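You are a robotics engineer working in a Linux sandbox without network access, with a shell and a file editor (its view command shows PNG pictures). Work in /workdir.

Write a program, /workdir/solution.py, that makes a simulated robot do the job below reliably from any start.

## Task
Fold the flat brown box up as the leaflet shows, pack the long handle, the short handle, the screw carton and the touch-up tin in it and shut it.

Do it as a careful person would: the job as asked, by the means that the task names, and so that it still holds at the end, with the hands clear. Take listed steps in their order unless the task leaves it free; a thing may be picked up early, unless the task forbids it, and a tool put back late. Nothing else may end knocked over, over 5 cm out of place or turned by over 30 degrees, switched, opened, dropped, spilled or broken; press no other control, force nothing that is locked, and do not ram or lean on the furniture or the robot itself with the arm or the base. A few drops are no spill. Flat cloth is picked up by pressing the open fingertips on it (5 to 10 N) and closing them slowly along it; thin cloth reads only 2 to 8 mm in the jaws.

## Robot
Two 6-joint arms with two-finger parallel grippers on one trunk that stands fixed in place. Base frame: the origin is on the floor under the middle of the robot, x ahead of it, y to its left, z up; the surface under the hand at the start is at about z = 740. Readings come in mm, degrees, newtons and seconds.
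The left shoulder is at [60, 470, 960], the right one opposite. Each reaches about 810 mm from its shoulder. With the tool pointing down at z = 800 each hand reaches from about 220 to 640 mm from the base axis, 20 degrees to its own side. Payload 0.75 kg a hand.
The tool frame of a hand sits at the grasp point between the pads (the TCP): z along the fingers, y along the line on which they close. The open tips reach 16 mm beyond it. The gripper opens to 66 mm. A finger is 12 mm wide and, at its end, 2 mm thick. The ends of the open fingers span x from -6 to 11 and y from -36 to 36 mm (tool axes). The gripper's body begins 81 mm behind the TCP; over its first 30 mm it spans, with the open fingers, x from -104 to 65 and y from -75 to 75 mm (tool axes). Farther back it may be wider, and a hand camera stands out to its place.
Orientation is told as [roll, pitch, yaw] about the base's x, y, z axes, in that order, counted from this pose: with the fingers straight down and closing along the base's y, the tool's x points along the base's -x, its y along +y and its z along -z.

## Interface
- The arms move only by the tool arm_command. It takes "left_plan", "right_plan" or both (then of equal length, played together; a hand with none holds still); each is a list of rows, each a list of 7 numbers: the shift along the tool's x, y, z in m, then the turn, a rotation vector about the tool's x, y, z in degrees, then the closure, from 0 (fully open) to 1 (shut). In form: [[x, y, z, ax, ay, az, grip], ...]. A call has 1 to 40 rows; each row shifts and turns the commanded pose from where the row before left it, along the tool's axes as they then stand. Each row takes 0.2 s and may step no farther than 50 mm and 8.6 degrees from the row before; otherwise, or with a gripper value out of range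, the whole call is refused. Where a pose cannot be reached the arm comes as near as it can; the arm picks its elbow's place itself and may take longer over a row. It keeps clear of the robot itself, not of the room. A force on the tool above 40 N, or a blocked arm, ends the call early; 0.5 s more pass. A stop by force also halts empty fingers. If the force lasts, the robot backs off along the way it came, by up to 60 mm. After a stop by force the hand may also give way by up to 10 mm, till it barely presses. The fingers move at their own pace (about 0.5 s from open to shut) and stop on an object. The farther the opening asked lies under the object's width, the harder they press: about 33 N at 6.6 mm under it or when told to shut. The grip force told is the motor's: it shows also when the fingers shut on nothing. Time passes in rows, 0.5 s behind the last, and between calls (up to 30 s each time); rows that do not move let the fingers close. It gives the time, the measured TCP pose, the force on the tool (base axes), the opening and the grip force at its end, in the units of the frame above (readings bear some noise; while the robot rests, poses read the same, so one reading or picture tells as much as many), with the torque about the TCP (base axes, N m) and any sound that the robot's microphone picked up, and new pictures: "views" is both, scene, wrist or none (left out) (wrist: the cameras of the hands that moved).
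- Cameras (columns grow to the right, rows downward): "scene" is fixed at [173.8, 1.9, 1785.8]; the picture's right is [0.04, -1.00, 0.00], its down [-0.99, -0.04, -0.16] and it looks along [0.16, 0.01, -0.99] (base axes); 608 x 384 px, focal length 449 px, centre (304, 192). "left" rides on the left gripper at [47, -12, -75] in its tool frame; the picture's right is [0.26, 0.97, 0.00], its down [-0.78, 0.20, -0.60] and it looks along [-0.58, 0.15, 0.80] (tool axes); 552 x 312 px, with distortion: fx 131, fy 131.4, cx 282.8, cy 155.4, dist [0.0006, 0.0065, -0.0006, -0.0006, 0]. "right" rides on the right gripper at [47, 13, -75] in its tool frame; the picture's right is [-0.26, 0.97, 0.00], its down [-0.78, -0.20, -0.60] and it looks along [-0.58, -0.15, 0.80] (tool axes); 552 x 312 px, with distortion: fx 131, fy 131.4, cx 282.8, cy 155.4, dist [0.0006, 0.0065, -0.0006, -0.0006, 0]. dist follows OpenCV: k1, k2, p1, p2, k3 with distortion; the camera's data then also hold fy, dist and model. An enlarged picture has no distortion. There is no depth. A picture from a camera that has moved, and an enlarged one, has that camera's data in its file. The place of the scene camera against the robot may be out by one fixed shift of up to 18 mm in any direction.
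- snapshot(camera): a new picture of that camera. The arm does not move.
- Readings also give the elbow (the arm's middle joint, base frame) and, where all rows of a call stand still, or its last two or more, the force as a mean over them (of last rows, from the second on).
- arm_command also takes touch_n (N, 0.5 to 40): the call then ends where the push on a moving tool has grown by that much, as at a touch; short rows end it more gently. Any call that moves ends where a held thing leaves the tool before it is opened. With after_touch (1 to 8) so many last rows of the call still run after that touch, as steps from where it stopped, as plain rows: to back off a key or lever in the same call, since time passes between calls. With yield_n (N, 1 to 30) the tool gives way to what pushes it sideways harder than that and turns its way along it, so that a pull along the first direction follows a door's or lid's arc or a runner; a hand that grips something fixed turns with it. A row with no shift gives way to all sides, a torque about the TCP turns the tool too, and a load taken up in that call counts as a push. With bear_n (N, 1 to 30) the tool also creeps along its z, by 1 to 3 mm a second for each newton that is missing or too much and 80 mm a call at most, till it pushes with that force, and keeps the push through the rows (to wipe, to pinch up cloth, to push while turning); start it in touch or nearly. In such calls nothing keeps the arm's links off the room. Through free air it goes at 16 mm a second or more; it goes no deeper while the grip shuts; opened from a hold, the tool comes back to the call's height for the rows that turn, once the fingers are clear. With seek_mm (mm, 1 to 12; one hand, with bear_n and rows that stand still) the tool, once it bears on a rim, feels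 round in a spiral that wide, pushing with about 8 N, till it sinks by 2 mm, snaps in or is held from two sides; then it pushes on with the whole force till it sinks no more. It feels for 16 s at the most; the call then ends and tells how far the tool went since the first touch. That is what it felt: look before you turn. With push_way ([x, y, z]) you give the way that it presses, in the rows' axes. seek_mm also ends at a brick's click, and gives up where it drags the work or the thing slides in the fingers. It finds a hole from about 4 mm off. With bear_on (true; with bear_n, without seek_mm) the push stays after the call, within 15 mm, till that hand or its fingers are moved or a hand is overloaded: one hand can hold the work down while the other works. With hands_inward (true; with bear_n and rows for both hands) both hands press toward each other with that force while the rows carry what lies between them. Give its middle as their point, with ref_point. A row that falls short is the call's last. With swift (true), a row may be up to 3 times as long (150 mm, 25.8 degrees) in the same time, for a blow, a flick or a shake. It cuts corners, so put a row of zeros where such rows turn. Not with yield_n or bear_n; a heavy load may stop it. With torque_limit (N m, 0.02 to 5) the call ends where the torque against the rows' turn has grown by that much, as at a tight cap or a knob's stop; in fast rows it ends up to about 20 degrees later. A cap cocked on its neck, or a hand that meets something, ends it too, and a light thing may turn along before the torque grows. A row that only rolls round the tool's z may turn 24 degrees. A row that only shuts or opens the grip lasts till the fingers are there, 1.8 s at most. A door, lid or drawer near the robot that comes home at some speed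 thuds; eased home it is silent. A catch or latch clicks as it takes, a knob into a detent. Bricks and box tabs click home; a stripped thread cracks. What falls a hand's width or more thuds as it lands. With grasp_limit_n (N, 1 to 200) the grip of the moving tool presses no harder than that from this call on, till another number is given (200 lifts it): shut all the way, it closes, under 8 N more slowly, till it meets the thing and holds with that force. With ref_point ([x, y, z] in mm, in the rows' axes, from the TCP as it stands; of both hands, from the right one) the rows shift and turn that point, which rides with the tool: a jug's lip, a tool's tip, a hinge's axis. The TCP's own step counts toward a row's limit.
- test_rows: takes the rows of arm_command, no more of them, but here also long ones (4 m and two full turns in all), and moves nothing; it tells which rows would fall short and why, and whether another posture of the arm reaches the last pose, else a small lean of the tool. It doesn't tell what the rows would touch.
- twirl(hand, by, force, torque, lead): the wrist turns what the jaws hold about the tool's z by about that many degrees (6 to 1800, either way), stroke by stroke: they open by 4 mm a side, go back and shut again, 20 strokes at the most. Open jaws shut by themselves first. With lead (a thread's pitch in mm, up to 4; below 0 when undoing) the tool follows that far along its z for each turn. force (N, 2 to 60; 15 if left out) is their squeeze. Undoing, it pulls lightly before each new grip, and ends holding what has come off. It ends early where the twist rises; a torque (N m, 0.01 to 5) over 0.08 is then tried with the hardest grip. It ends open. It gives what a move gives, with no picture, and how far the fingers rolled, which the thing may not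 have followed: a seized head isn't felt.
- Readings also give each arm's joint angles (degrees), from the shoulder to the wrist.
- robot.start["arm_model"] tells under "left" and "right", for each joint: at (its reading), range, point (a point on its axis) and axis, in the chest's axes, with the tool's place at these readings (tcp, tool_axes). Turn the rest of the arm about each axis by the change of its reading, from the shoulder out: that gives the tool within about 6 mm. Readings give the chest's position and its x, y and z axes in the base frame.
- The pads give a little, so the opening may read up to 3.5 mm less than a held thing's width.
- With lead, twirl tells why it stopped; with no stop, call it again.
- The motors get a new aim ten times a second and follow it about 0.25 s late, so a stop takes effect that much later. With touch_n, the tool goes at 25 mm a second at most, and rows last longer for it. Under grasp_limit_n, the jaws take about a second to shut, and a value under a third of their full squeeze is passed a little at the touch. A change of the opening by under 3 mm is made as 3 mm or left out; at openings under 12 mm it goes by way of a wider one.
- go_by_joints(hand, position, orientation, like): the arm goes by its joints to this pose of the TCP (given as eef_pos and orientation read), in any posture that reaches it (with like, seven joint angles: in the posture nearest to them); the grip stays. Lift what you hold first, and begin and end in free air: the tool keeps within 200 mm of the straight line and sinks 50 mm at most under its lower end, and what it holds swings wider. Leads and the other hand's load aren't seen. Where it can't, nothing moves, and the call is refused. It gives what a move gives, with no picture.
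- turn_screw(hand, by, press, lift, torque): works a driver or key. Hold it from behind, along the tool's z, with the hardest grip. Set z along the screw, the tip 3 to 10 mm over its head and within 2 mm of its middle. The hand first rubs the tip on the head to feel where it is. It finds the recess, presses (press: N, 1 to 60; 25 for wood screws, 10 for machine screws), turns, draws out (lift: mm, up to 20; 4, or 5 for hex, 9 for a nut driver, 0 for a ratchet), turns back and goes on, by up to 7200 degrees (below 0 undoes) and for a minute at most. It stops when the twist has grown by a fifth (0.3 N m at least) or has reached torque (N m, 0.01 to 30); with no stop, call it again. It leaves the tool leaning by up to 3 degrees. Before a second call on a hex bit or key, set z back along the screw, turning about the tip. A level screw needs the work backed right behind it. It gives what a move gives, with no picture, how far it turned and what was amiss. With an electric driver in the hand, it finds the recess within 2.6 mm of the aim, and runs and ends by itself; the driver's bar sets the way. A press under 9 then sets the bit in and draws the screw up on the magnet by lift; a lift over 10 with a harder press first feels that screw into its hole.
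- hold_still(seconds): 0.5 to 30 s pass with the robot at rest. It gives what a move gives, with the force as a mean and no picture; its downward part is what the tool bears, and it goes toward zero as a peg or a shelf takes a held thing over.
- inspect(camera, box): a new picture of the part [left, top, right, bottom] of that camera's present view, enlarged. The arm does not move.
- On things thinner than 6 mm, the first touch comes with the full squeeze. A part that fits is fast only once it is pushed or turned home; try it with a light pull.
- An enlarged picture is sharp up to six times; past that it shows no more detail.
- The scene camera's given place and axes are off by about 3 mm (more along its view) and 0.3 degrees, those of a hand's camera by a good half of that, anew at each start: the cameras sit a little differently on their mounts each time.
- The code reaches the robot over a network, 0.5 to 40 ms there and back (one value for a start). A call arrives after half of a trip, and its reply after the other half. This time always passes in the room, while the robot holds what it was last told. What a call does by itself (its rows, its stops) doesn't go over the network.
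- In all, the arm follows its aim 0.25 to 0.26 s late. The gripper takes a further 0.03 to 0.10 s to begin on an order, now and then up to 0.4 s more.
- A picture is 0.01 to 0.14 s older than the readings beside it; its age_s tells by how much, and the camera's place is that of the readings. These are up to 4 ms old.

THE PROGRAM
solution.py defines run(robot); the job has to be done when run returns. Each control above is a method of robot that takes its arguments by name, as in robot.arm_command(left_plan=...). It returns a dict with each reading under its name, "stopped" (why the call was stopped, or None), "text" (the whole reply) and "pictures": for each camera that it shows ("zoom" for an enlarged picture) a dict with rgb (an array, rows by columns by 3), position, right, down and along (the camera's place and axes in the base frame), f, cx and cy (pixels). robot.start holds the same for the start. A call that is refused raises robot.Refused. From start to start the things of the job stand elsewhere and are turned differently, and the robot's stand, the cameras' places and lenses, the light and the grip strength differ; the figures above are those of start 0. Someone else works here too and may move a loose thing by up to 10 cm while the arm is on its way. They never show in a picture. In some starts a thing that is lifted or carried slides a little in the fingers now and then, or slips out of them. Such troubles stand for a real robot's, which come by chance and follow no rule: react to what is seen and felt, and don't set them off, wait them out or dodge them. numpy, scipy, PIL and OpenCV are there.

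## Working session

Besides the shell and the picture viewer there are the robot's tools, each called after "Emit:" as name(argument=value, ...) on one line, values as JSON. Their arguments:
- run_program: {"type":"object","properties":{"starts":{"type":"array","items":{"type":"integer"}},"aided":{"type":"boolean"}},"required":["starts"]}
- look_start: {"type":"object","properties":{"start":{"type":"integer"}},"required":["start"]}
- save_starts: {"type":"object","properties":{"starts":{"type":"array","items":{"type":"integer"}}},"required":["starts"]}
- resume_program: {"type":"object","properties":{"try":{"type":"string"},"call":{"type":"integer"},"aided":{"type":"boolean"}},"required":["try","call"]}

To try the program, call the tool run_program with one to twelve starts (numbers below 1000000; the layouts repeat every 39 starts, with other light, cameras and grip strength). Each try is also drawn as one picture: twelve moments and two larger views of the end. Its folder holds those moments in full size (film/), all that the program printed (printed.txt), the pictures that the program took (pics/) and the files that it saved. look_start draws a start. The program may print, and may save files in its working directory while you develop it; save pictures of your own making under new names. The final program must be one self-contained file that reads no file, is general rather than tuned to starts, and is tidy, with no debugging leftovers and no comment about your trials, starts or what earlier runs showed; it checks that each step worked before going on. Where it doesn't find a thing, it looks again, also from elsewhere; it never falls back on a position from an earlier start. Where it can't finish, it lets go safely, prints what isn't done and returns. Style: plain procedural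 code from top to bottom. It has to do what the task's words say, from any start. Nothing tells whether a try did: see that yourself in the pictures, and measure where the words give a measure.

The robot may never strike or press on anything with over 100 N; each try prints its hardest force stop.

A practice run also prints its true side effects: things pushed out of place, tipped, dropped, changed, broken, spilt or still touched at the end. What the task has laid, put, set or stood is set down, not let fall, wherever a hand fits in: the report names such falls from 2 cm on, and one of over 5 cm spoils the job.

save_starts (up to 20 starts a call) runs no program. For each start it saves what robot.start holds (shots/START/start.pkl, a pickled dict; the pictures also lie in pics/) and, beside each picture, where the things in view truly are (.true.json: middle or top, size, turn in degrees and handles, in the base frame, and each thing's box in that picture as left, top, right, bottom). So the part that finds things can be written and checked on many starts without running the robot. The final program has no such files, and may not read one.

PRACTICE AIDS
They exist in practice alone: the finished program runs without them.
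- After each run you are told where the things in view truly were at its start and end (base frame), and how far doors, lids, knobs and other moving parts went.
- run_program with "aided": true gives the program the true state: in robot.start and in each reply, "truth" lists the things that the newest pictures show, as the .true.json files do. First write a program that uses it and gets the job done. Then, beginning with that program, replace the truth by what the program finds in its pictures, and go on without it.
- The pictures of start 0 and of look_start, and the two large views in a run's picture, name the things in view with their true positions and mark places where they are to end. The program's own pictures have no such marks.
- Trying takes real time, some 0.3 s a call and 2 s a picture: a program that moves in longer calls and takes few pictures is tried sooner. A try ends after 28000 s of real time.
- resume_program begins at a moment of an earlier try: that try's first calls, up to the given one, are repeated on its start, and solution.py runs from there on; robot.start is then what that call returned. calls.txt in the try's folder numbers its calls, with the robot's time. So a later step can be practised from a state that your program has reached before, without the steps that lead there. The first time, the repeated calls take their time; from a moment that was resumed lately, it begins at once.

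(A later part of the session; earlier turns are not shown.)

```bash
cd /workdir && cat src/c_see.py
```

```text
# ---------------------------------------------------------------- pictures as maps of the table

CORNER = np.array([100, -540])      # maps have 1 mm cells, with x along the columns and y along the rows
GRID = np.dstack([*np.meshgrid(np.arange(100, 800), np.arange(-540, 720)), np.full((1260, 700), TABLE)])


def project(picture, rotation, eye, points):
    """Pixels and depths of points, for a camera with these axes at eye."""
    seen = (points - eye) @ rotation
    depth = seen[..., 2]
    a, b = seen[..., 0] / np.maximum(depth, 1), seen[..., 1] / np.maximum(depth, 1)
    if picture.get('dist') is not None:
        k1, k2, p1, p2, k3 = picture['dist']
        square = a * a + b * b
        swell = 1 + square * (k1 + square * (k2 + square * k3))
        a, b = (a * swell + 2 * p1 * a * b + p2 * (square + 2 * a * a),
                b * swell + p1 * (square + 2 * b * b) + 2 * p2 * a * b)
    column, row = a * picture['f'] + picture['cx'], b * picture.get('fy', picture['f']) + picture['cy']
    return np.stack([column, row], -1), depth


def told_pose(picture):
    return rot(*rotvec(np.array([picture[axis] for axis in ('right', 'down', 'along')]).T)), np.array(picture['position'])


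def camera_pose(camera):
    """The axes and the position of a camera as it stands now."""
    if camera == 'scene':
        return state['scene']
    position, rotation = true_pose(camera, read_joints(camera))
    return rotation @ arms[camera]['camera axes'], position + rotation @ arms[camera]['camera']


def close_up(camera, points, pose=None):
    """An enlarged picture of the part of a camera's view that holds these points."""
    lens = state['robot'].start['pictures'][camera]
    height, width = lens['rgb'].shape[:2]
    pixels = project(lens, *(pose or camera_pose(camera)), points)[0]
    low = np.clip(pixels.min(0), 0, [width - 60, height - 40])
    high = np.clip(pixels.max(0), low + [60, 40], [width, height])
    return state['robot'].inspect(camera=camera, box=[int(x) for x in (*low, *high)])['pictures']['zoom']


def on_table(layer, picture, rotation, eye, cells=GRID):
    """The values of a picture's layer at these cells of the table; 0 where they are out of view."""
    pixels, depth = project(picture, rotation, eye, cells)
    pixels = np.where(depth[..., None] > 20, np.clip(pixels - .5, -9, 9999), -9).astype(np.float32)
    return cv2.remap(layer, pixels, None, cv2.INTER_LINEAR)


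def warmth_and_light(picture):
    """Warmth is about 0.25 for card and brass, 0.08 for white, grey and black, and 0 for the blue table."""
    rgb = cv2.GaussianBlur(picture['rgb'].astype(np.float32), (0, 0), .75)
    light = rgb.sum(-1)
    layers = np.dstack([(rgb[..., 0] - rgb[..., 2]) / (light + 15), light])
    for sample in (on_table(layers, picture, *told_pose(picture), GRID[40:1150:4, 185:400:4]), layers):
        bluish = sample[(sample[..., 0] < .03) & (sample[..., 1] > 120), 0]
        if len(bluish) > 100:
            return layers[..., 0] - np.percentile(bluish, 35), light
    return layers[..., 0] + .06, light


def grown(mask, by):
    return cv2.distanceTransform((~mask).astype(np.uint8), cv2.DIST_L2, 3) <= by


def shrunk(mask, by):
    return ~grown(~mask, by)


def map_of(picture, rotation, eye):
    """A picture laid onto the table, as evidence for card, for pale things and for any thing (+) or bare table (-)."""
    warmth, light = cv2.split(on_table(np.dstack(warmth_and_light(picture)), picture, rotation, eye))
    distance = np.linalg.norm(GRID - eye, axis=2)
    weight = np.clip(picture['f'] * (eye[2] - TABLE) / distance ** 2, 0, 1) * np.clip((light - 60) / 50, 0, 1)
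    stripe = (warmth < -.13) & (light > 60)     # the deep blue band on the screw carton
    blue = (warmth < .04) & (light > 90) & ~stripe
    share = cv2.blur(blue.astype(np.float32), (91, 91))
    usual = (cv2.blur(light * blue, (91, 91)) + .02 * np.median(light[blue] if blue.any() else 250)) / (share + .02)
    pale = np.clip((light / usual - 1.35) / .2, -1, 1)
    grey = grown(shrunk(~blue & (warmth < .16), 2.5), 4)
    card = np.clip((warmth - .13) / .07, -1, 1) * ~grey
    white = shrunk(grown(shrunk((pale > 0) & (warmth < .16) | stripe, 1), 8), 7)
    thing = np.where(white, 1, np.maximum(card, pale * (pale > 0) - (pale <= 0)))
    maps = dict(card=card, thing=thing, pale=np.where(white, 1, -abs(card)), paper=np.where(white, 1, -1 * blue))
    return dict({key: (value * weight).astype(np.float32) for key, value in maps.items()}, eye=eye, blue=blue & ~white)


def view(camera, points):
    """Take a close-up of these points and lay it onto the table."""
    return map_of(close_up(camera, points), *camera_pose(camera))


def silhouette(solids, eye, border=0):
    """What these solids hide of the table from eye, as a mask and the window of the map that it belongs to."""
    outlines = []
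    for solid in solids:
        stretch = (eye[2] - TABLE) / np.maximum(eye[2] - solid[:, 2:], 40)
        outlines.append(eye[:2] + (solid[:, :2] - eye[:2]) * stretch - CORNER)
    corners, size = np.vstack(outlines), np.array(GRID.shape[1::-1])
    low = np.clip(corners.min(0) - border - 1, 0, size - 1).astype(int)
    high = np.clip(corners.max(0) + border + 2, low + 1, size).astype(int)
    mask = np.zeros((high - low)[::-1], np.uint8)
    for outline in outlines:
        cv2.fillConvexPoly(mask, cv2.convexHull(((outline - low) * 16).astype(np.int32)), 1, shift=4)
    return mask, np.s_[low[1]:high[1], low[0]:high[0]]


def footprint(solids, margin, eye=(0, 0, 1e6)):
    """The silhouette of these solids with a margin round it, as a mask of the whole map."""
    mask, window = silhouette(solids, np.array(eye), margin)
    whole = np.zeros(GRID.shape[:2], bool)
    whole[window] = grown(mask > 0, margin)
    return whole


def covered(solids, views, key):
    """All the evidence that the solids' silhouettes cover."""
    total = 0
    for seen in views:
        mask, window = silhouette(solids, seen['eye'])
        total += cv2.mean(seen[key][window], mask)[0] * cv2.countNonZero(mask)
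    return total


def agreement(solids, views, key):
    """From 1 for an outline that lies on the edges in the views, down to 0 for one that is not seen there."""
    support = seen_at_all = length = 0
    for seen in views:
        mask, window = silhouette(solids, seen['eye'], 9)
        inside = mask > 0
        for sign, band in ((1, shrunk(inside, 1.5) & ~shrunk(inside, 7)), (-1, grown(inside, 8) & ~grown(inside, 2.5))):
            support += sign * seen[key][window][band].sum()
            seen_at_all += abs(seen[key][window][band]).sum()
            length += band.sum() / len(views)
    return support / max(seen_at_all, .1 * length, 1)


def climb(score, values, steps, halvings=4):
    """Improve the values one at a time, in ever finer steps."""
    values, steps = np.array(values, float), np.array(steps, float)
    best = score(values)
    for _ in range(halvings + 1):
        for _ in range(8):
            before = best
            for step in np.diag(steps):
                for sign in (1, -1):
                    while (trial := score(values + sign * step)) > best:
                        best, values = trial, values + sign * step
            if best == before:
                break
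        steps /= 2
    return values


def merged(views, key, height):
    """The views' evidence as one map, for things at this height over the table."""
    total, weight = np.zeros(GRID.shape[:2], np.float32), 1e-6
    for seen in views:
        scale = 1 - height / (seen['eye'][2] - TABLE)
        shift = (seen['eye'][:2] - CORNER) * (1 - scale)
        layer = cv2.warpAffine(seen[key], np.array([[scale, 0, shift[0]], [0, scale, shift[1]]]), GRID.shape[1::-1])
        total, weight = total + layer, weight + abs(layer)
    return total / np.maximum(weight, .1)


def search(solids, inner, outer, allowed, yaws, cell):
    """The allowed place where the solids' footprint best covers one map and stands out from another; and how well."""
    inner, outer, allowed = (cv2.resize(layer.astype(np.float32), None, fx=1 / cell, fy=1 / cell,
                                        interpolation=cv2.INTER_AREA) for layer in (inner, outer, allowed))
    reach = int((np.linalg.norm(np.vstack(solids)[:, :2], axis=1).max() + 16) / cell)
    best, place = -9, None
    for yaw in yaws:
        stamp = np.zeros((2 * reach + 1,) * 2, np.uint8)
        for solid in solids:
            outline = (solid @ rot(z=yaw).T)[:, :2] / cell + reach
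            cv2.fillConvexPoly(stamp, cv2.convexHull((outline * 16).astype(np.int32)), 1, shift=4)
        ring = grown(stamp > 0, 14 / cell) & ~grown(stamp > 0, 5 / cell)
        score = (cv2.filter2D(inner, -1, stamp / stamp.sum(), borderType=cv2.BORDER_CONSTANT)
                 - cv2.filter2D(outer, -1, ring / ring.sum(), borderType=cv2.BORDER_CONSTANT)) / 2
        _, top, _, spot = cv2.minMaxLoc(np.where(allowed > .5, score, -2))
        if top > best:
            best, place = top, np.array([*(CORNER + (np.array(spot) + .5) * cell - .5), yaw])
    return place, best


# ---------------------------------------------------------------- finding the box

def box_at(place, angles):
    return [placed(place, solid) for solid in box_solids(angles)]


def fit_box(views, place, free=(), changed=()):
    """The box's place and angles that best explain the views. Free panels may be a little off, changed ones anywhere."""
    believed = np.array([box['angles'][name] for name in free])
    least = np.array([-45 if name.endswith(' ear') else 0 for name in free])
    most = np.array([93 if name in ('back wall', 'lid', 'front wall') else 150 for name in free])

    def score(values):
        beyond = values[3:] - np.clip(values[3:], least, most)
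        doubt = np.minimum(((values[3:] - believed) / 10) ** 2, 9).sum() + 20 * abs(beyond).sum()
        angles = dict(box['angles'], **dict(zip(free, values[3:])))
        return covered(box_at(values[:3], angles), views, 'card') - 12 * doubt

    values = np.r_[climb(lambda moved: score(np.r_[moved, believed]), place, [4, 4, 1], 1), believed]
    trials = np.array([values])
    for name in changed:
        angles = np.arange(0, most[free.index(name)], 6 * len(changed))
        trials = np.repeat(trials, len(angles), 0)
        trials[:, 3 + free.index(name)] = np.resize(angles, len(trials))
    values = max([values, *trials], key=score)
    values = climb(score, values, [2, 2, .6] + [6] * len(free), 3)
    angles = dict(box['angles'], **dict(zip(free, values[3:])))
    return values[:3], angles, agreement(box_at(values[:3], angles), views, 'card')


def search_box(views, allowed):
    card = merged(views, 'card', 0)
    return search(box_solids(box['angles']), card, card, allowed, range(-180, 180, 3), 4)[0]


def table_corners(x0, x1, y0, y1):
    return placed((0, 0, 0), prism(rectangle(x0, x1, y0, y1), 30))


def viewpoint(hand, x, y, height, lean):
    """A waypoint for looking down from this height over the table, toward the other hand's side."""
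    s = SIDE[hand]
    return waypoint([x, y, height], rot(x=-s * lean) @ rot(z=-s * 90) @ DOWN, gap=66, place=(0, 0, 0))


def find_blank():
    """Find the flat box anywhere on the table, with more cameras from more sides if need be."""
    views = []
    for y, lean in ((None, 0), (330, 10), (150, 25)):
        if y is not None:
            go(left=[viewpoint('left', 380, y, 300, lean)] * 2)
            views.append(view('left', table_corners(110, 680, -220, 700)))
        views.append(view('scene', table_corners(110, 680, -220, 700)))
        place, _, sure = fit_box(views, search_box(views, GRID[..., 0] < 620))
        if sure > .6:
            box['place'] = place
            return
    raise Trouble('the flat box was not found')


def stand_back(farther=0):
    """Take both hands to where their cameras look down at the box from its two ends."""
    x, y = np.clip(box['place'][:2], [350, -90], [410, 230])
    beyond = 330 if box['angles']['front wall'] > 60 and y < 0 else 230
    goals = {'left': viewpoint('left', x, y + beyond + farther, 220, 30),
             'right': viewpoint('right', x, min(y, 100) - 170 - farther, 220, 36)}
    try:
        go(*[[goal] for goal in goals.values()], turn=8)
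    except Trouble:
        let_go()
        state['adrift'] = True
    if state['adrift']:
        for hand, goal in goals.items():
            swing(hand, *goal[:2])
        go(*[[goal] for goal in goals.values()])
        state['adrift'] = False


def look_at_box(*changed):
    """Measure where the box is and how its panels stand; changed names the panels that were just worked on."""
    free = [name for name, (parent, *_) in PANELS.items()
            if name in changed or box['angles'][name] > 3 or name.endswith(' ear') and box['angles'][parent] > 30]
    for farther, margin in ((0, 45), (70, 150), (140, 150)):
        stand_back(farther)
        corners = np.vstack(box_at(box['place'], box['angles']))
        around = np.vstack([corners + [dx, dy, 0] for dx in (-margin, margin) for dy in (-margin, margin)])
        views = [view(camera, around) for camera in ('scene', 'left', 'right')]
        place = box['place']
        if farther:
            place = search_box(views, np.linalg.norm(GRID[..., :2] - place[:2], axis=2) < 160)
        place, angles, sure = fit_box(views, place, free, changed)
        if sure > .75:
            box.update(place=place, angles=angles)
            return
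    raise Trouble('the box was not found again')


# ---------------------------------------------------------------- calibrating hands and cameras on the flat box

def blank_marks():
    """Marks (point, normal, tangent) on the flat box's outer edge and on its dark slits."""
    flat = footprint(box_at((450, 0, 0), dict.fromkeys(PANELS, 0)), 0)
    edge = []
    for name, (*_, shape) in PANELS.items():
        outline = shape[len(shape) // 2:]
        for start, end in zip(outline, np.roll(outline, -1, 0)):
            length = np.linalg.norm(end - start)
            normal = np.cross(end - start, [0, 0, 1]) / length
            normal *= np.sign(normal @ (start - outline.mean(0)))
            for point in np.linspace(start, end, 2 * max(1, int(length / 4)) + 1)[1::2]:
                column, row = np.round((point + 5 * normal)[:2] + [450, 0] - CORNER).astype(int)
                if not flat[row, column] and not (name == 'inner wall' and 35 < abs(point[0]) < 76):
                    edge.append((point, normal, (end - start) / length))
    slits = [((s * u, -84.75, 2.2), (0, 1, 0), (1, 0, 0)) for s in END for u in range(40, 72, 3)]
    slits += [((s * 102.5, v, 2.5), (1, 0, 0), (0, 1, 0)) for s in END for v in range(96, 136, 4)]
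    return np.array(edge), np.array(slits)


EDGE, SLITS = blank_marks()


def profiles(picture, rotation, eye, marks, layers, reach):
    """For the marks in view: which they are, their pixels, their normals there and the layers sampled along these."""
    points, normals, tangents = marks.transpose(1, 0, 2)
    pixels, depth = project(picture, rotation, eye, points)
    tangent = project(picture, rotation, eye, points + tangents)[0] - pixels
    normal = tangent[:, ::-1] * [1, -1] / (np.linalg.norm(tangent, axis=1, keepdims=True) + 1e-9)
    normal *= np.sign(((project(picture, rotation, eye, points + normals)[0] - pixels) * normal).sum(1, keepdims=True))
    shown = (depth > 20) & (pixels > 4).all(1) & (pixels < np.array(layers[0].shape[::-1]) - 4).all(1)
    spots = pixels[shown, None] + np.arange(-reach, reach + .1, .5)[:, None] * normal[shown, None] - .5
    samples = [map_coordinates(layer, [spots[..., 1], spots[..., 0]], order=1, mode='nearest') for layer in layers]
    return points[shown], pixels[shown], normal[shown], *samples


def peaks(response, least):
    """For each row of half-pixel samples: how far its peak lies from the middle, and whether it is a clear one."""
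    rows, top = np.arange(len(response)), response.argmax(1)
    inner = np.clip(top, 1, response.shape[1] - 2)
    before, at, after = (response[rows, inner + k] for k in (-1, 0, 1))
    offset = (inner - (response.shape[1] - 1) / 2) / 2 + (before - after) / np.minimum(before - 2 * at + after, -1e-6) / 4
    return offset[:, None], (at > least) & (top == inner)


def locate_camera(picture, rotation, eye, reaches, loose=5):
    """Refine a camera's pose in the box frame on the flat box's edges. Gives the pose and its spread, or None."""
    layers = warmth_and_light(picture)
    change = np.zeros(6)
    for reach in reaches:
        pose = rot(*change[3:]) @ rotation, eye + change[:3]
        marks = EDGE.copy()
        marks[((pose[1] - EDGE[:, 0]) * EDGE[:, 1]).sum(1) > 0, 0, 2] = .5     # an edge that faces the camera shows its foot
        points, pixels, normals, warmth, light = profiles(picture, *pose, marks, layers, reach + 3)
        plausible = (warmth[:, :-12] > .17) & (warmth[:, 12:] < .07) & (light[:, 12:] > 100)
        offset, clear = peaks((warmth[:, 4:-8] - warmth[:, 8:-4]) * plausible, .05)
        found = [(points[clear], (pixels + offset * normals)[clear], normals[clear])]
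        if reach <= 6:
            points, pixels, normals, warmth, light = profiles(picture, *pose, SLITS, layers, 8)
            beside = np.minimum(light[:, :1], light[:, -1:])
            dark = np.maximum(.85 * beside - light, 0)
            clear = (warmth[:, 0] > .17) & (warmth[:, -1] > .17) & (dark > .15 * beside).any(1)
            offset = dark @ np.arange(-8, 8.1, .5)[:, None] / (dark.sum(1, keepdims=True) + 1e-6)
            found.append((points[clear], (pixels + offset * normals)[clear], normals[clear]))
        points, targets, normals = (np.vstack(column) for column in zip(*found))
        if len(points) < 15:
            return None

        def misfit(values):
            pixels = project(picture, rot(*values[3:]) @ rotation, eye + values[:3], points)[0]
            soft = max(.4, reach / 8)
            return np.r_[soft * np.arcsinh(((pixels - targets) * normals).sum(1) / soft), values[:3] / 30, values[3:] / loose]

        fit = least_squares(misfit, change, max_nfev=20)
        change = fit.x
    if (abs(fit.fun) < .7).sum() < 70:
        return None
    return rot(*change[3:]) @ rotation, eye + change[:3], np.sqrt(np.diag(np.linalg.inv(fit.jac.T @ fit.jac)))


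def locate_mount(hand):
    """Find where a hand's camera truly sits from the edges of the open fingertips in its picture."""
    arm, marks = arms[hand], []
    for s in (-1, 1):
        y = s * gap_of(hand) / 2
        for start, direction, normal, spots in (((-2, y, 16), (1, 0, 0), (0, 0, 1), np.linspace(1.5, 8.2, 8)),
                                                ((-2, y, 16), (-.141, 0, -1), (-1, -s, 0), np.linspace(3, 30, 14)),
                                                ((7.7, y + s * 3.16, 16), (.205, s * .431, -1), (1, s, 0),
                                                 np.linspace(3, 30, 14))):
            marks += [(start + spot * np.array(direction), normal, direction) for spot in spots]
    marks, axes, told = np.array(marks), arm['camera axes'], arm['camera']
    picture = close_up(hand, np.array([(x, y, 16) for x in (-22, 42) for y in (-55, 55)]), (axes, told))
    light = cv2.GaussianBlur(picture['rgb'].max(2).astype(np.float32), (0, 0), 1)
    for reach in (20, 10, 5, 3):
        points, pixels, normals, samples = profiles(picture, axes, arm['camera'], marks, [light], reach + 2)
        offset, clear = peaks(samples[:, 4:] - samples[:, :-4], 10)

        def misfit(eye):
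            off = project(picture, axes, eye, points)[0] - pixels - offset * normals
            return np.r_[(off * normals).sum(1)[clear], (eye - told) / 10]

        arm['camera'] = least_squares(misfit, arm['camera'], loss='cauchy', f_scale=reach / 5).x
    arm['mount'] = arm['camera']


def photograph_blank(hand, middle, higher):
    """Pictures of the flat box from many postures of the wrist, each with the joints' readings."""
    s, shots = SIDE[hand], []
    for dx, dy, z, yaw, outward, sideways in ((0, 60, 130, 45, 10, 0), (20, 0, 90, -10, 25, 10), (0, 30, 90, 90, 20, 25),
                                              (30, 40, 80, 140, 25, 20), (-30, 20, 100, 100, 20, -25),
                                              (-20, -30, 70, 60, 33, 0), (-30, 80, 140, 0, -5, 5)):
        position = np.array([middle[0] + dx, middle[1] + s * dy, TABLE + z + higher])
        bearing = np.degrees(np.arctan2(*(position - shoulder(hand))[1::-1]))
        rotation = rot(z=bearing) @ rot(s * sideways, -outward) @ rot(z=-s * yaw - bearing) @ DOWN
        go(**{hand: [(position, rotation, 66, np.zeros(3))] * 2}, turn=8, views='wrist')
        shots.append((hand, read_joints(hand), state['reply']['pictures'][hand]))
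        if 'mount' not in arms[hand] and len(shots) == 6:
            locate_mount(hand)
    go(**{hand: [stay(hand, rise=60), viewpoint(hand, 330, s * 380, 230, 0)]}, turn=8)
    return shots


def calibrate(higher=0):
    """Find the joints' offsets, the cameras' true poses and the flat box's place, so that all pictures agree."""
    go(**{hand: [viewpoint(hand, 330, s * 380, 230, 0)] for hand, s in SIDE.items()})
    x, y = np.clip(box['place'][0], 340, 420), box['place'][1]
    shots = photograph_blank('left', (x, max(y, 10)), higher) + photograph_blank('right', (x - 20, np.clip(y - 70, -60, 30)), higher)
    start = np.r_[box['place'], *[np.r_[arms[hand]['offsets'], arms[hand]['camera']] for hand in SIDE]]
    prior = np.r_[box['place'], *[np.r_[np.zeros(6), arms[hand]['mount']] for hand in SIDE]]
    spread = np.array([20, 20, 3] + ([1.5, 1.5, 1.5, 3, 3, 3] + [.5] * 3) * 2)

    def camera_in_box(values, hand, joints):
        own = values[3:12] if hand == 'left' else values[12:]
        position, rotation = forward(hand, joints + own[:6])
        return (rot(z=-values[2]) @ rotation @ arms[hand]['camera axes'],
                relative(values[:3], position + rotation @ own[6:]))

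    def misfit(values):
        terms = [(values - prior) / spread]
        for hand, joints, (rotation, eye, loose) in located:
            axes, position = camera_in_box(values, hand, joints)
            terms += [(position - eye) / (.3 + loose[:3].max() / 2), rotvec(axes @ rotation.T) / (.1 + loose[3:].max() / 2)]
        return np.concatenate(terms)

    for reaches in ((28, 18, 10, 6, 4, 3), (12, 6, 4, 3), (6, 4, 3)):
        located = [(hand, joints, locate_camera(picture, *camera_in_box(start, hand, joints), reaches))
                   for hand, joints, picture in shots]
        located = [shot for shot in located if shot[2]]
        fit = least_squares(misfit, start, loss='cauchy', f_scale=1.5)
        start = fit.x
    good = [hand for (hand, *_), off in zip(located, fit.fun[21:].reshape(-1, 6)) if abs(off).max() < 4]
    if min(good.count(hand) for hand in SIDE) < 3:
        return False
    box['place'] = fit.x[:3]
    for hand, own in zip(SIDE, fit.x[3:].reshape(2, 9)):
        arms[hand].update(offsets=own[:6], camera=own[6:])
    calibrate_scene()
    return True


def calibrate_scene():
    """Correct the scene camera's pose, so that it sees the flat box where the hands' cameras do."""
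    place = box['place']
    rotation, eye = told_pose(state['robot'].start['pictures']['scene'])
    picture = close_up('scene', placed(place, prism(rectangle(-185, 185, -230, 390), 0)))
    seen = [map_of(picture, rotation, eye)]
    flat = box_at(place, box['angles'])
    eye = eye - [*climb(lambda shift: covered([solid + [*shift, 0] for solid in flat], seen, 'card'), [0, 0], [8, 8]), 0]
    pose = locate_camera(picture, rot(z=-place[2]) @ rotation, relative(place, eye), (10, 6, 4, 3), loose=.2)
    state['scene'] = (rot(z=place[2]) @ pose[0], placed(place, pose[1])) if pose else (rotation, eye)
```

```bash
cd /workdir && cat src/d_parts.py; cat dev/harness.py; cat dev/sum.py
```

```text
# ---------------------------------------------------------------- finding and moving the parts

def part_at(name, place):
    return [placed(place, solid) for solid in PARTS[name]['solids']]


def blot_out(views, solids, margin):
    """Let the views say nothing where these solids are."""
    for seen in views:
        hidden = footprint(solids, margin, seen['eye'])
        for key in ('card', 'thing', 'pale'):
            seen[key] = np.where(hidden, np.minimum(seen[key], 0), seen[key])


def fit_part(name, views, allowed):
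    """A part's place in the views, or None if it is not clearly there."""
    key = 'pale' if name == 'screw carton' else 'card'
    yaws = [0] if name == 'touch-up tin' else range(-180, 180, 6)
    place, score = search(PARTS[name]['solids'], merged(views, key, 11), merged(views, 'thing', 11), allowed, yaws, 2)
    place = climb(lambda values: covered(part_at(name, values), views, 'thing'), place, [3, 3, 4], 3)
    sure = agreement(part_at(name, place), views, 'thing')
    return place if score > .5 and sure > .6 else None


def find_leaflet(views):
    """The part of the table under the leaflet, which leans away from the robot."""
    def score(place):
        return covered([placed(place, LEAFLET)], views, 'paper')

    places = [(x, y, yaw) for x in range(490, 790, 25) for y in range(-100, 401, 60) for yaw in (-9, 0, 9)]
    return footprint([placed(climb(score, max(places, key=score), [8, 16, 3], 3), LEAFLET)], 0)


def survey():
    """Find the parts that are not packed, the bare table and the leaflet, from more places if need be."""
    area, views = table_corners(180, 720, -500, 120), []
    for x, y, lean in ((400, -430, 5), (420, -270, 15), (330, -200, 25), (480, -380, 20)):
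        go(right=[viewpoint('right', x, y, 250, lean)] * 2, turn=8)
        if not views:
            views.append(view('scene', table_corners(180, 760, -500, 400)))
        views.append(view('right', area))
        if len(views) < 3:
            continue
        rest, found = [dict(seen) for seen in views], {}
        blot_out(rest, box_at(box['place'], box['angles']), 3)
        allowed = (GRID[..., 0] < 720) & ~footprint(box_at(box['place'], box['angles']), 8)
        for name in parts:
            found[name] = fit_part(name, rest, allowed)
            if found[name] is not None:
                blot_out(rest, part_at(name, found[name]), 4)
        if all(place is not None for place in found.values()):
            break
    parts.update(found)
    blue = shrunk(np.any([seen['blue'] for seen in views], axis=0), 4)
    state['bare'] = shrunk(grown(blue, 40), 36)
    state['leaflet'] = find_leaflet(views)


def parking_places(name, taken):
    """Free places for a part beside the box, the handiest first."""
    others = [solid for other, place in parts.items() if other != name and place is not None
              for solid in part_at(other, place)]
    free = shrunk(state['bare'] & ~state['leaflet'], 10) & ~taken
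    if others:
        free &= ~footprint(others, 10)
    room = cv2.distanceTransform(free.astype(np.uint8), cv2.DIST_L2, 3)
    low, high = np.vstack(PARTS[name]['solids']).min(0), np.vstack(PARTS[name]['solids']).max(0)
    spots = np.array([(x, y, 0) for x in np.linspace(low[0], high[0], 9) for y in (low[1], 0, high[1])])
    options = []
    for x in range(280, 600, 12):
        for y in range(-460, -190, 12):
            for yaw in range(-180, 180, 45):
                columns, rows = (placed((x, y, yaw), spots)[:, :2] - CORNER).astype(int).T
                gaps = room[rows, columns]
                if gaps.min() > 4 and np.linalg.norm([x - 60, y + 470]) < 560:
                    options.append((8 * max(0, 14 - gaps.min()) + gaps.mean() + np.hypot(x - 420, y + 280) / 12, (x, y, yaw)))
    return [place for _, place in sorted(options)[:60]]


def grasp_point(grasp, place, height, gap):
    """The waypoint for a grasp of a part at place, with the lower fingertip this high when the jaws are open."""
    x, y, rotation, opening = grasp
    spot = np.array([x, y, height + abs(rotation[2, 1]) * opening / 2])
    spot[:2] += ((lowest_corner(rotation)[0] - 3) * rotation[:, 0] + 6 * rotation[:, 2])[:2]
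    return waypoint(spot, rotation, 0, gap, place=place)


def robot_allows(goal):
    """Whether the right hand can come down to this pose without meeting the robot."""
    position, rotation = forward('right', joints_for('right', *goal[:2]))
    start, axes = arms['right']['command']
    rows = [[*(position + [0, 0, 80] - start) @ axes / 1000, *rotvec(axes.T @ rotation), 0],
            [*np.array([-.004, 0, -.086]) @ rotation, 0, 0, 0, 0]]
    return 'body' not in state['robot'].test_rows(right_plan=[[float(x) for x in row] for row in rows])['text']


def within_reach(goal):
    for rise in (0, 90):
        joints = joints_for('right', goal[0] + [0, 0, rise], goal[1])
        if joints is None or joints[2] < 19 or abs(joints[5]) > 160 or abs(joints[3]) > 80 or not 20 < joints[4] < 120:
            return False
    return np.linalg.norm(wrist_of('right', *goal[:2])) < REACH


def choose_grasp(name, goals, most_lean):
    """The most upright grasp that reaches the part and one of the goals, with room for the fingers."""
    place = parts[name]
    others = [solid for other, at in parts.items() if other != name and at is not None for solid in part_at(other, at)]
    room = cv2.distanceTransform((~footprint(others + [table_corners(0, 1, 0, 1)], 0)).astype(np.uint8), cv2.DIST_L2, 3)
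    options = []
    for x, y, turn, width in PARTS[name]['grips']:
        for opening in (min(66, width + 22), min(66, width + 12)):
            fingers = [(x, y, 0) + rot(z=turn) @ [dx, s * (opening / 2 + 5), 0] for s in (-1, 1) for dx in (-6, 6)]
            columns, rows = (placed(place, fingers)[:, :2] - CORNER).astype(int).T
            cost = abs(x) + (width + 22 - opening) + 6 * max(0, 10 - room[rows, columns].min())
            for lean in range(-most_lean, most_lean + 1, 5):
                for tilt in (0, -5, 5, -10, 10) if most_lean > 15 else (0,):
                    rotation = rot(z=turn) @ rot(y=lean) @ rot(x=tilt) @ DOWN
                    options.append((cost + abs(lean) + 2.5 * abs(tilt), width, (x, y, rotation, opening)))
    for _, width, grasp in sorted(options, key=lambda option: option[0]):
        pick = grasp_point(grasp, place, 3, width)
        if within_reach(pick):
            goal = next((goal for goal in goals if within_reach(grasp_point(grasp, goal, 3, width))), None)
            if goal is not None and robot_allows(pick) and robot_allows(grasp_point(grasp, goal, 3, width)):
                return grasp, width, goal
    return None


def look_at_part(name):
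    """Measure a part's place anew with the right hand's camera; None if it is no longer about there."""
    place = parts[name]
    views = [view('right', placed(place, prism(rectangle(-95, 95, -60, 60), 20)))]
    blot_out(views, box_at(box['place'], box['angles']), 2)
    for other, at in parts.items():
        if other != name and at is not None:
            blot_out(views, part_at(other, at), 2)
    parts[name] = fit_part(name, views, np.linalg.norm(GRID[..., :2] - place[:2], axis=2) < 25)
    if parts[name] is not None and 'handle' not in name:
        period = 180 if name == 'screw carton' else 1e-6
        parts[name][2] = place[2] + (parts[name][2] - place[2] + period / 2) % period - period / 2


def move_part(name, grasp, width, goal, into_box):
    """Pick a part up and set it down at the goal."""
    opening = grasp[3]
    hover = grasp_point(grasp, parts[name], 80, 66)
    go(right=[stay('right', rise=max(0, hover[0][2] - aim('right')[0][2])), hover, hover], turn=8)
    look_at_part(name)
    place = parts[name]
    if place is None:
        raise Trouble(f'the {name} is not where it was')
    go(right=[grasp_point(grasp, place, height, opening) for height in (35, 22, 10, 3, 2)], step=12)
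    go(right=[grasp_point(grasp, place, 3.5, 0)] * 7, grasp_limit_n=PARTS[name]['squeeze'])
    parts[name] = None
    if not -5 < gap_of('right') - width < 4:
        raise Trouble(f'the jaws did not close on the {name}')
    way = [grasp_point(grasp, place, height, 0) for height in (12, 25, 45)]
    if into_box:
        front = placed(box['place'], [relative(box['place'], [*goal[:2], 0])[0], -175, 0])
        way += [grasp_point(grasp, (*front[:2], goal[2]), height, 0) for height in (45, 82)]
    go(right=way + [grasp_point(grasp, goal, 82 if into_box else 45, 0)], step=20)
    floor = 3 * into_box
    go(right=[grasp_point(grasp, goal, floor + height, 0) for height in (40, 22, 14, 8, 4, 3.5)], step=12)
    held = -5 < gap_of('right') - width < 4
    loose = min(66, width + 9)
    go(right=[grasp_point(grasp, goal, floor + height, loose) for height in (3.5, 3.5, 3.5, 90)], step=15)
    if not held:
        raise Trouble(f'the {name} was lost on the way')
    parts[name] = np.array(goal, float)
    if into_box:
        del parts[name]


def shift_part(name, taken, into_box=False):
    """Move a part into its slot if that is wanted and within reach, else to a place that is not taken."""
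    try:
        if parts[name] is None:
            raise Trouble(f'the {name} was not found')
        plan = None
        if into_box:
            x, y, _ = placed(box['place'], [*PARTS[name]['slot'], 0])
            slots = [(x, y, box['place'][2] + turn) for turn in (0, 180)]
            plan = choose_grasp(name, slots, 15)
        into_box = plan is not None
        plan = plan or choose_grasp(name, parking_places(name, taken), 40)
        if plan is None:
            raise Trouble(f'there is no way to move the {name}')
        move_part(name, *plan, into_box)
    except Trouble as trouble:
        print(f'Moving the {name}: {trouble}')
        let_go()
        look_at_box()
        survey()


def swept(places):
    """The part of the table that the flat box and the fingers round it cover, at and between these places."""
    outlines = [placed(place, prism(rectangle(-half, half, -front, 350), 0))
                for place in places for half, front in ((115, 192), (150, 150))]
    return footprint([np.vstack(outlines)], 22)


def clear_the_way(taken):
    """Move the parts that lie on the taken part of the table out of it."""
    for _ in range(9):
        in_the_way = [name for name, place in parts.items()
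                      if place is None or (footprint(part_at(name, place), 0) & taken).any()]
        if not in_the_way:
            return
        shift_part(in_the_way[0], taken)
    raise Trouble('the parts could not be moved out of the way')


def pack(name):
    for _ in range(6):
        shift_part(name, footprint(box_at(box['place'], box['angles']), 45), into_box=True)
        if name not in parts:
            return
    raise Trouble(f'the {name} could not be packed')


"dev wrapper round main.py: logs, truth comparison, checkpoints"
import sys,pickle,time,copy,traceback,importlib.util,types
import numpy as np
np.set_printoptions(suppress=True,linewidth=200,precision=1)
def load_main(path='/workdir/dev/main.py'):
    m=types.ModuleType('main'); exec(compile(open(path).read(),path,'exec'),m.__dict__); return m
NM={'left side':'near side','right side':'far side','front wall':'front wall','wall top':'wall top','inner wall':'inner wall','back wall':'back wall','lid':'lid','lid flap':'flap','left front ear':'near front ear','right front ear':'far front ear','left back ear':'near back ear','right back ear':'far back ear','left lid wing':'near wing','right lid wing':'far wing'}
SH={'near side':'nS','far side':'fS','front wall':'F','wall top':'T','inner wall':'I','back wall':'B','lid':'L','flap':'P','near front ear':'nfe','far front ear':'ffe','near back ear':'nbe','far back ear':'fbe','near wing':'nW','far wing':'fW'}
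PIV={'near side':(-101.5,0),'far side':(101.5,0),'front wall':(0,-91.5),'back wall':(0,91.5),'wall top':(0,-139.5),'inner wall':(0,-145.8),'lid':(0,139.5),'flap':(0,311.7),'near front ear':(-125.35,-88.5),'far front ear':(125.35,-88.5),'near back ear':(-125.35,88.5),'far back ear':(125.35,88.5),'near wing':(-97,225.6),'far wing':(97,225.6)}
def f(v,n=0): return '['+' '.join(f'{x:.{n}f}' for x in v)+']'
def truth_box(m,T):
    ang=dict.fromkeys(m.PANELS,0.); ang.update({NM[k[15:]]:t['now'] for k,t in T.items() if k[15:] in NM})
    fr={None:(np.eye(3),np.zeros(3))}
    for n,(par,h,ax,_) in m.PANELS.items():
        R=m.rot(*np.multiply(ax,ang[n])); Rp,tp=fr[par]; fr[n]=Rp@R,Rp@(h-R@h)+tp
    A=[];B=[]
    for k,t in T.items():
        if k=='flat brown box': A.append([0,0]);B.append(t['centre'][:2])
        n=NM.get(k[15:])
        if n: R,p=fr[m.PANELS[n][0]]; A.append((R@[*PIV[n],1.5]+p)[:2]);B.append(t['pivot'][:2])
    if len(A)<3: return None,ang
    A=np.array(A,float);B=np.array(B);a=A-A.mean(0);b=B-B.mean(0)
    yaw=np.degrees(np.arctan2((a[:,0]*b[:,1]-a[:,1]*b[:,0]).sum(),(a*b).sum()))
    return np.r_[B.mean(0)-m.rot(z=yaw)[:2,:2]@A.mean(0),yaw],ang
class Proxy:
    def __init__(s,robot,m,start=None,n=0):
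        s.r=robot;s.m=m;s.start=start or robot.start;s.Refused=robot.Refused;s.n=n;s.T={};s.fresh={};s.shown={};s.take(robot.start)
    def take(s,r):
        for t in r.get('truth') or []: s.T[t['name']]=t; s.fresh[t['name']]=t
    def __getattr__(s,name):
        def call(**kw):
            if name=='arm_command' and s.__dict__.get('film'): kw.setdefault('views',s.film)
            s.n+=1; r=getattr(s.r,name)(**kw); s.take(r); m=s.m
            if name=='inspect': s.pic=r['pictures']['zoom']
            if 'left_eef_pos' in r:
                fn=[x.name for x in traceback.extract_stack() if x.filename.endswith('main.py')]
                fn=[x for x in fn if x not in('go','follow')][-1:]; old=m.state.get('reply'); m.state['reply']=r; t=''
                for h in ('left','right'):
                    if 'joints' in m.arms.get(h,{}) :
                        p=m.true_pose(h,m.read_joints(h))[0]
                        t+=f" {h[0].upper() if h+'_plan' in kw else h[0]}{f(m.relative(m.box['place'],p))}e{f(m.lag_of(h))}F{f(r[h+'_ft_force'])}g{r[h+'_finger_gap']:.0f}"
                m.state['reply']=old
                ch=' '.join(f"{SH[NM[k[15:]]]}={v['now']:.0f}" for k,v in s.T.items() if k[15:] in NM and abs(v['now']-s.shown.get(k,0))>1.5 and not s.shown.update({k:v['now']}))
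                ex=[l[:150] for l in r['text'].split('\n') if l.startswith(('stopped','heard')) or 'out of reach' in l]
                print(('#! ' if any('heard' not in l for l in ex) else '')+str(s.n),*fn,t,ch,*ex)
            return r
        return call
def setup(robot,resume=None,use_truth=False,out=True):
    m=load_main(); 
    if out: sys.stdout=open('out.txt','w',buffering=1)
    if resume:
        d=pickle.load(open(resume,'rb')); P=Proxy(robot,m,d['start'],d['n']); P.T={**d['T'],**P.T}
        for k in('state','arms','box','parts'): getattr(m,k).update(d[k])
        m.state.update(robot=P,reply=d['state']['reply'])
    else: P=Proxy(robot,m)
    m.P=P; P.data=[]; P.shots=[]
    def save():
        pickle.dump(dict(start=P.start,n=P.n,T=P.T,state={k:v for k,v in m.state.items() if k!='robot'},arms=m.arms,box={k:v for k,v in m.box.items() if k!='views'},parts=m.parts),open(f'ck{P.n}.pkl','wb'))
    m.save=save
    map_of=m.map_of
    def map2(pic,R,eye): P.shots.append((pic,R,eye)); return map_of(pic,R,eye)
    m.map_of=map2
    def record(kind,before,**kw):
        P.data.append(dict(kind=kind,n=P.n,shots=P.shots,T=dict(P.T),before=before,after=copy.deepcopy({k:v for k,v in m.box.items() if k!='views'}),parts=copy.deepcopy(m.parts),**kw)); P.shots=[]
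    def wrap(name,after,ck=False):
        fn=getattr(m,name)
        def w(*a,**k):
            P.fresh={}; P.shots=[]; before=copy.deepcopy({k:v for k,v in m.box.items() if k!='views'}); t=time.process_time(); r=None
            try: r=fn(*a,**k); return r
            finally:
                record(name,before,args=a); print(f'# {P.n} {name} {time.process_time()-t:.0f}s',after(a,r))
                if ck: save()
        w.__name__=name; setattr(m,name,w)
    def box_line(a,r):
        tp,ta=truth_box(m,P.fresh); b=m.box; s=f(b['place'],1)
        if tp is not None:
            d=b['place']-tp; s+=' err'+f(d,1)
            if use_truth and 'bias' in m.state: b['place']=tp+m.state['bias']
            else: m.state['bias']=d
        _,ta=truth_box(m,P.T)
        s+=' '+' '.join(f"{SH[k]}{ta[k]:.0f}/{b['angles'][k]:.0f}" for k in SH if k in a or abs(ta[k]-b['angles'][k])>6 or abs(ta[k]-P.shown.get('#'+k,0))>3)
        P.shown.update({'#'+k:v for k,v in ta.items()})
        if use_truth and P.T: b['angles']=ta
        return s+f" sure {getattr(m,'sure',0):.2f}"
    fit_box=m.fit_box
    def fb(*a,**k):
        r=fit_box(*a,**k); m.sure=r[2]; return r
    m.fit_box=fb
    def part_err(n):
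        p=m.parts.get(n); t=P.T.get(n)
        if p is None: return n[:5]+' None'
        if t is None: return n[:5]+f(p)
        per=360 if 'handle' in n else 180
        return n[:5]+f(p[:2])+'err'+f([*(p[:2]-t['centre'][:2]),0 if 'tin' in n else (p[2]-t['yaw']+per/2)%per-per/2])
    def cal_line(a,r):
        m.state.pop('bias',None)
        return f"{r} {box_line((),r)} "+' '.join(f(m.arms[h]['offsets'],1) for h in m.arms)+' scene'+f(m.state['scene'][1]-P.start['pictures']['scene']['position'])
    wrap('look_at_box',box_line,True); wrap('find_blank',box_line); wrap('calibrate',cal_line,True)
    wrap('survey',lambda a,r:' '.join(part_err(n) for n in m.parts),True); wrap('look_at_part',lambda a,r:part_err(a[0]))
    m.print=lambda *a:print('#!',*a)
    m.finish=lambda:pickle.dump(P.data,open('data.pkl','wb'))
    return m,P
def guarded(m,fn):
    try: fn()
    except Exception: print('#! '+traceback.format_exc().replace('\n','\n#! ')[-900:])
    finally: m.finish()
"compact summary of runs: python3 dev/sum.py 062 [start]"
import sys,glob,re
for d in sorted(glob.glob(f'/workdir/runs/{sys.argv[1]}_start{sys.argv[2] if len(sys.argv)>2 else "*"}'),key=lambda d:int(d.split('start')[1])):
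    print('==',d.split('/')[-1]); last=''; out=[]
    KEY={'crease_near_side':'nS','fold_over':'nS fS nW fW','tip_up':'','crease_sideways':'nS fS nW fW','fold_ear':'nfe ffe nbe fbe','pinch_back_ear':'nS fS nbe fbe','crease_front':'F','roll_front':'F T I','fold_flap':'P','seat_front':'T','crease_lid':'B L','tuck_flap':'B L P nW fW','raise_lid':'B L P'}
    prev={}
    for l in open(d+'/out.txt'):
        l=l.rstrip()
        if l.startswith('#!'):
            l=re.sub(r' \(the readings.*|; the commanded.*','',l); out.append('\n  '+l[:230]+'\n ')
        elif l.startswith('#'):
            w=l.split()
            if w[2]=='look_at_box':
                a={k:(t,e) for k,t,e in re.findall(r'(\w+?)(-?\d+)/(-?\d+)',l)}
                keys=KEY.get(last,'').split()
                s=' '.join(f'{k}{t}/{e}' for k,(t,e) in a.items() if k in keys and prev.get(k)!=t); prev.update({k:t for k,(t,e) in a.items() if k in keys})
                p=re.search(r'\[(\S+) (\S+) (\S+)\]',l); sure=float(w[-1])
                pl=f'@{float(p[1]):.0f},{float(p[2]):.0f},{float(p[3]):.0f}' if last in('slide_blank','carry_tray','roll_front','tuck_flap','seat_front') or last=='fold_over' else ''
                out.append(f'{w[1]}:{last[:10]} {s}{pl}'+(f' sure{sure}' if sure<.88 else '')+';'); last=''
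            elif w[2]=='calibrate': out.append(f'{w[1]}:cal {w[4]} '+(re.search(r'err\[.*?\]',l) or [''])[0]+';')
            elif w[2]=='find_blank': out.append('blank'+' '.join(w[4:7])+' '+w[-1]+';')
            else:
                t=' '.join(w[4:]); t=re.sub(r'\[\d+ -?\d+\]err','',t) if w[2]!='survey' or any('survey' in o for o in out) else t
                out.append(f'{w[1]}:{w[2][-6:] if w[2]=="survey" else ""} {t};')
        else:
            w=l.split()
            if len(w)>1 and w[1] not in('stand_back','swing','let_go'): last=w[1]
    print(' ',' '.join(out))
```

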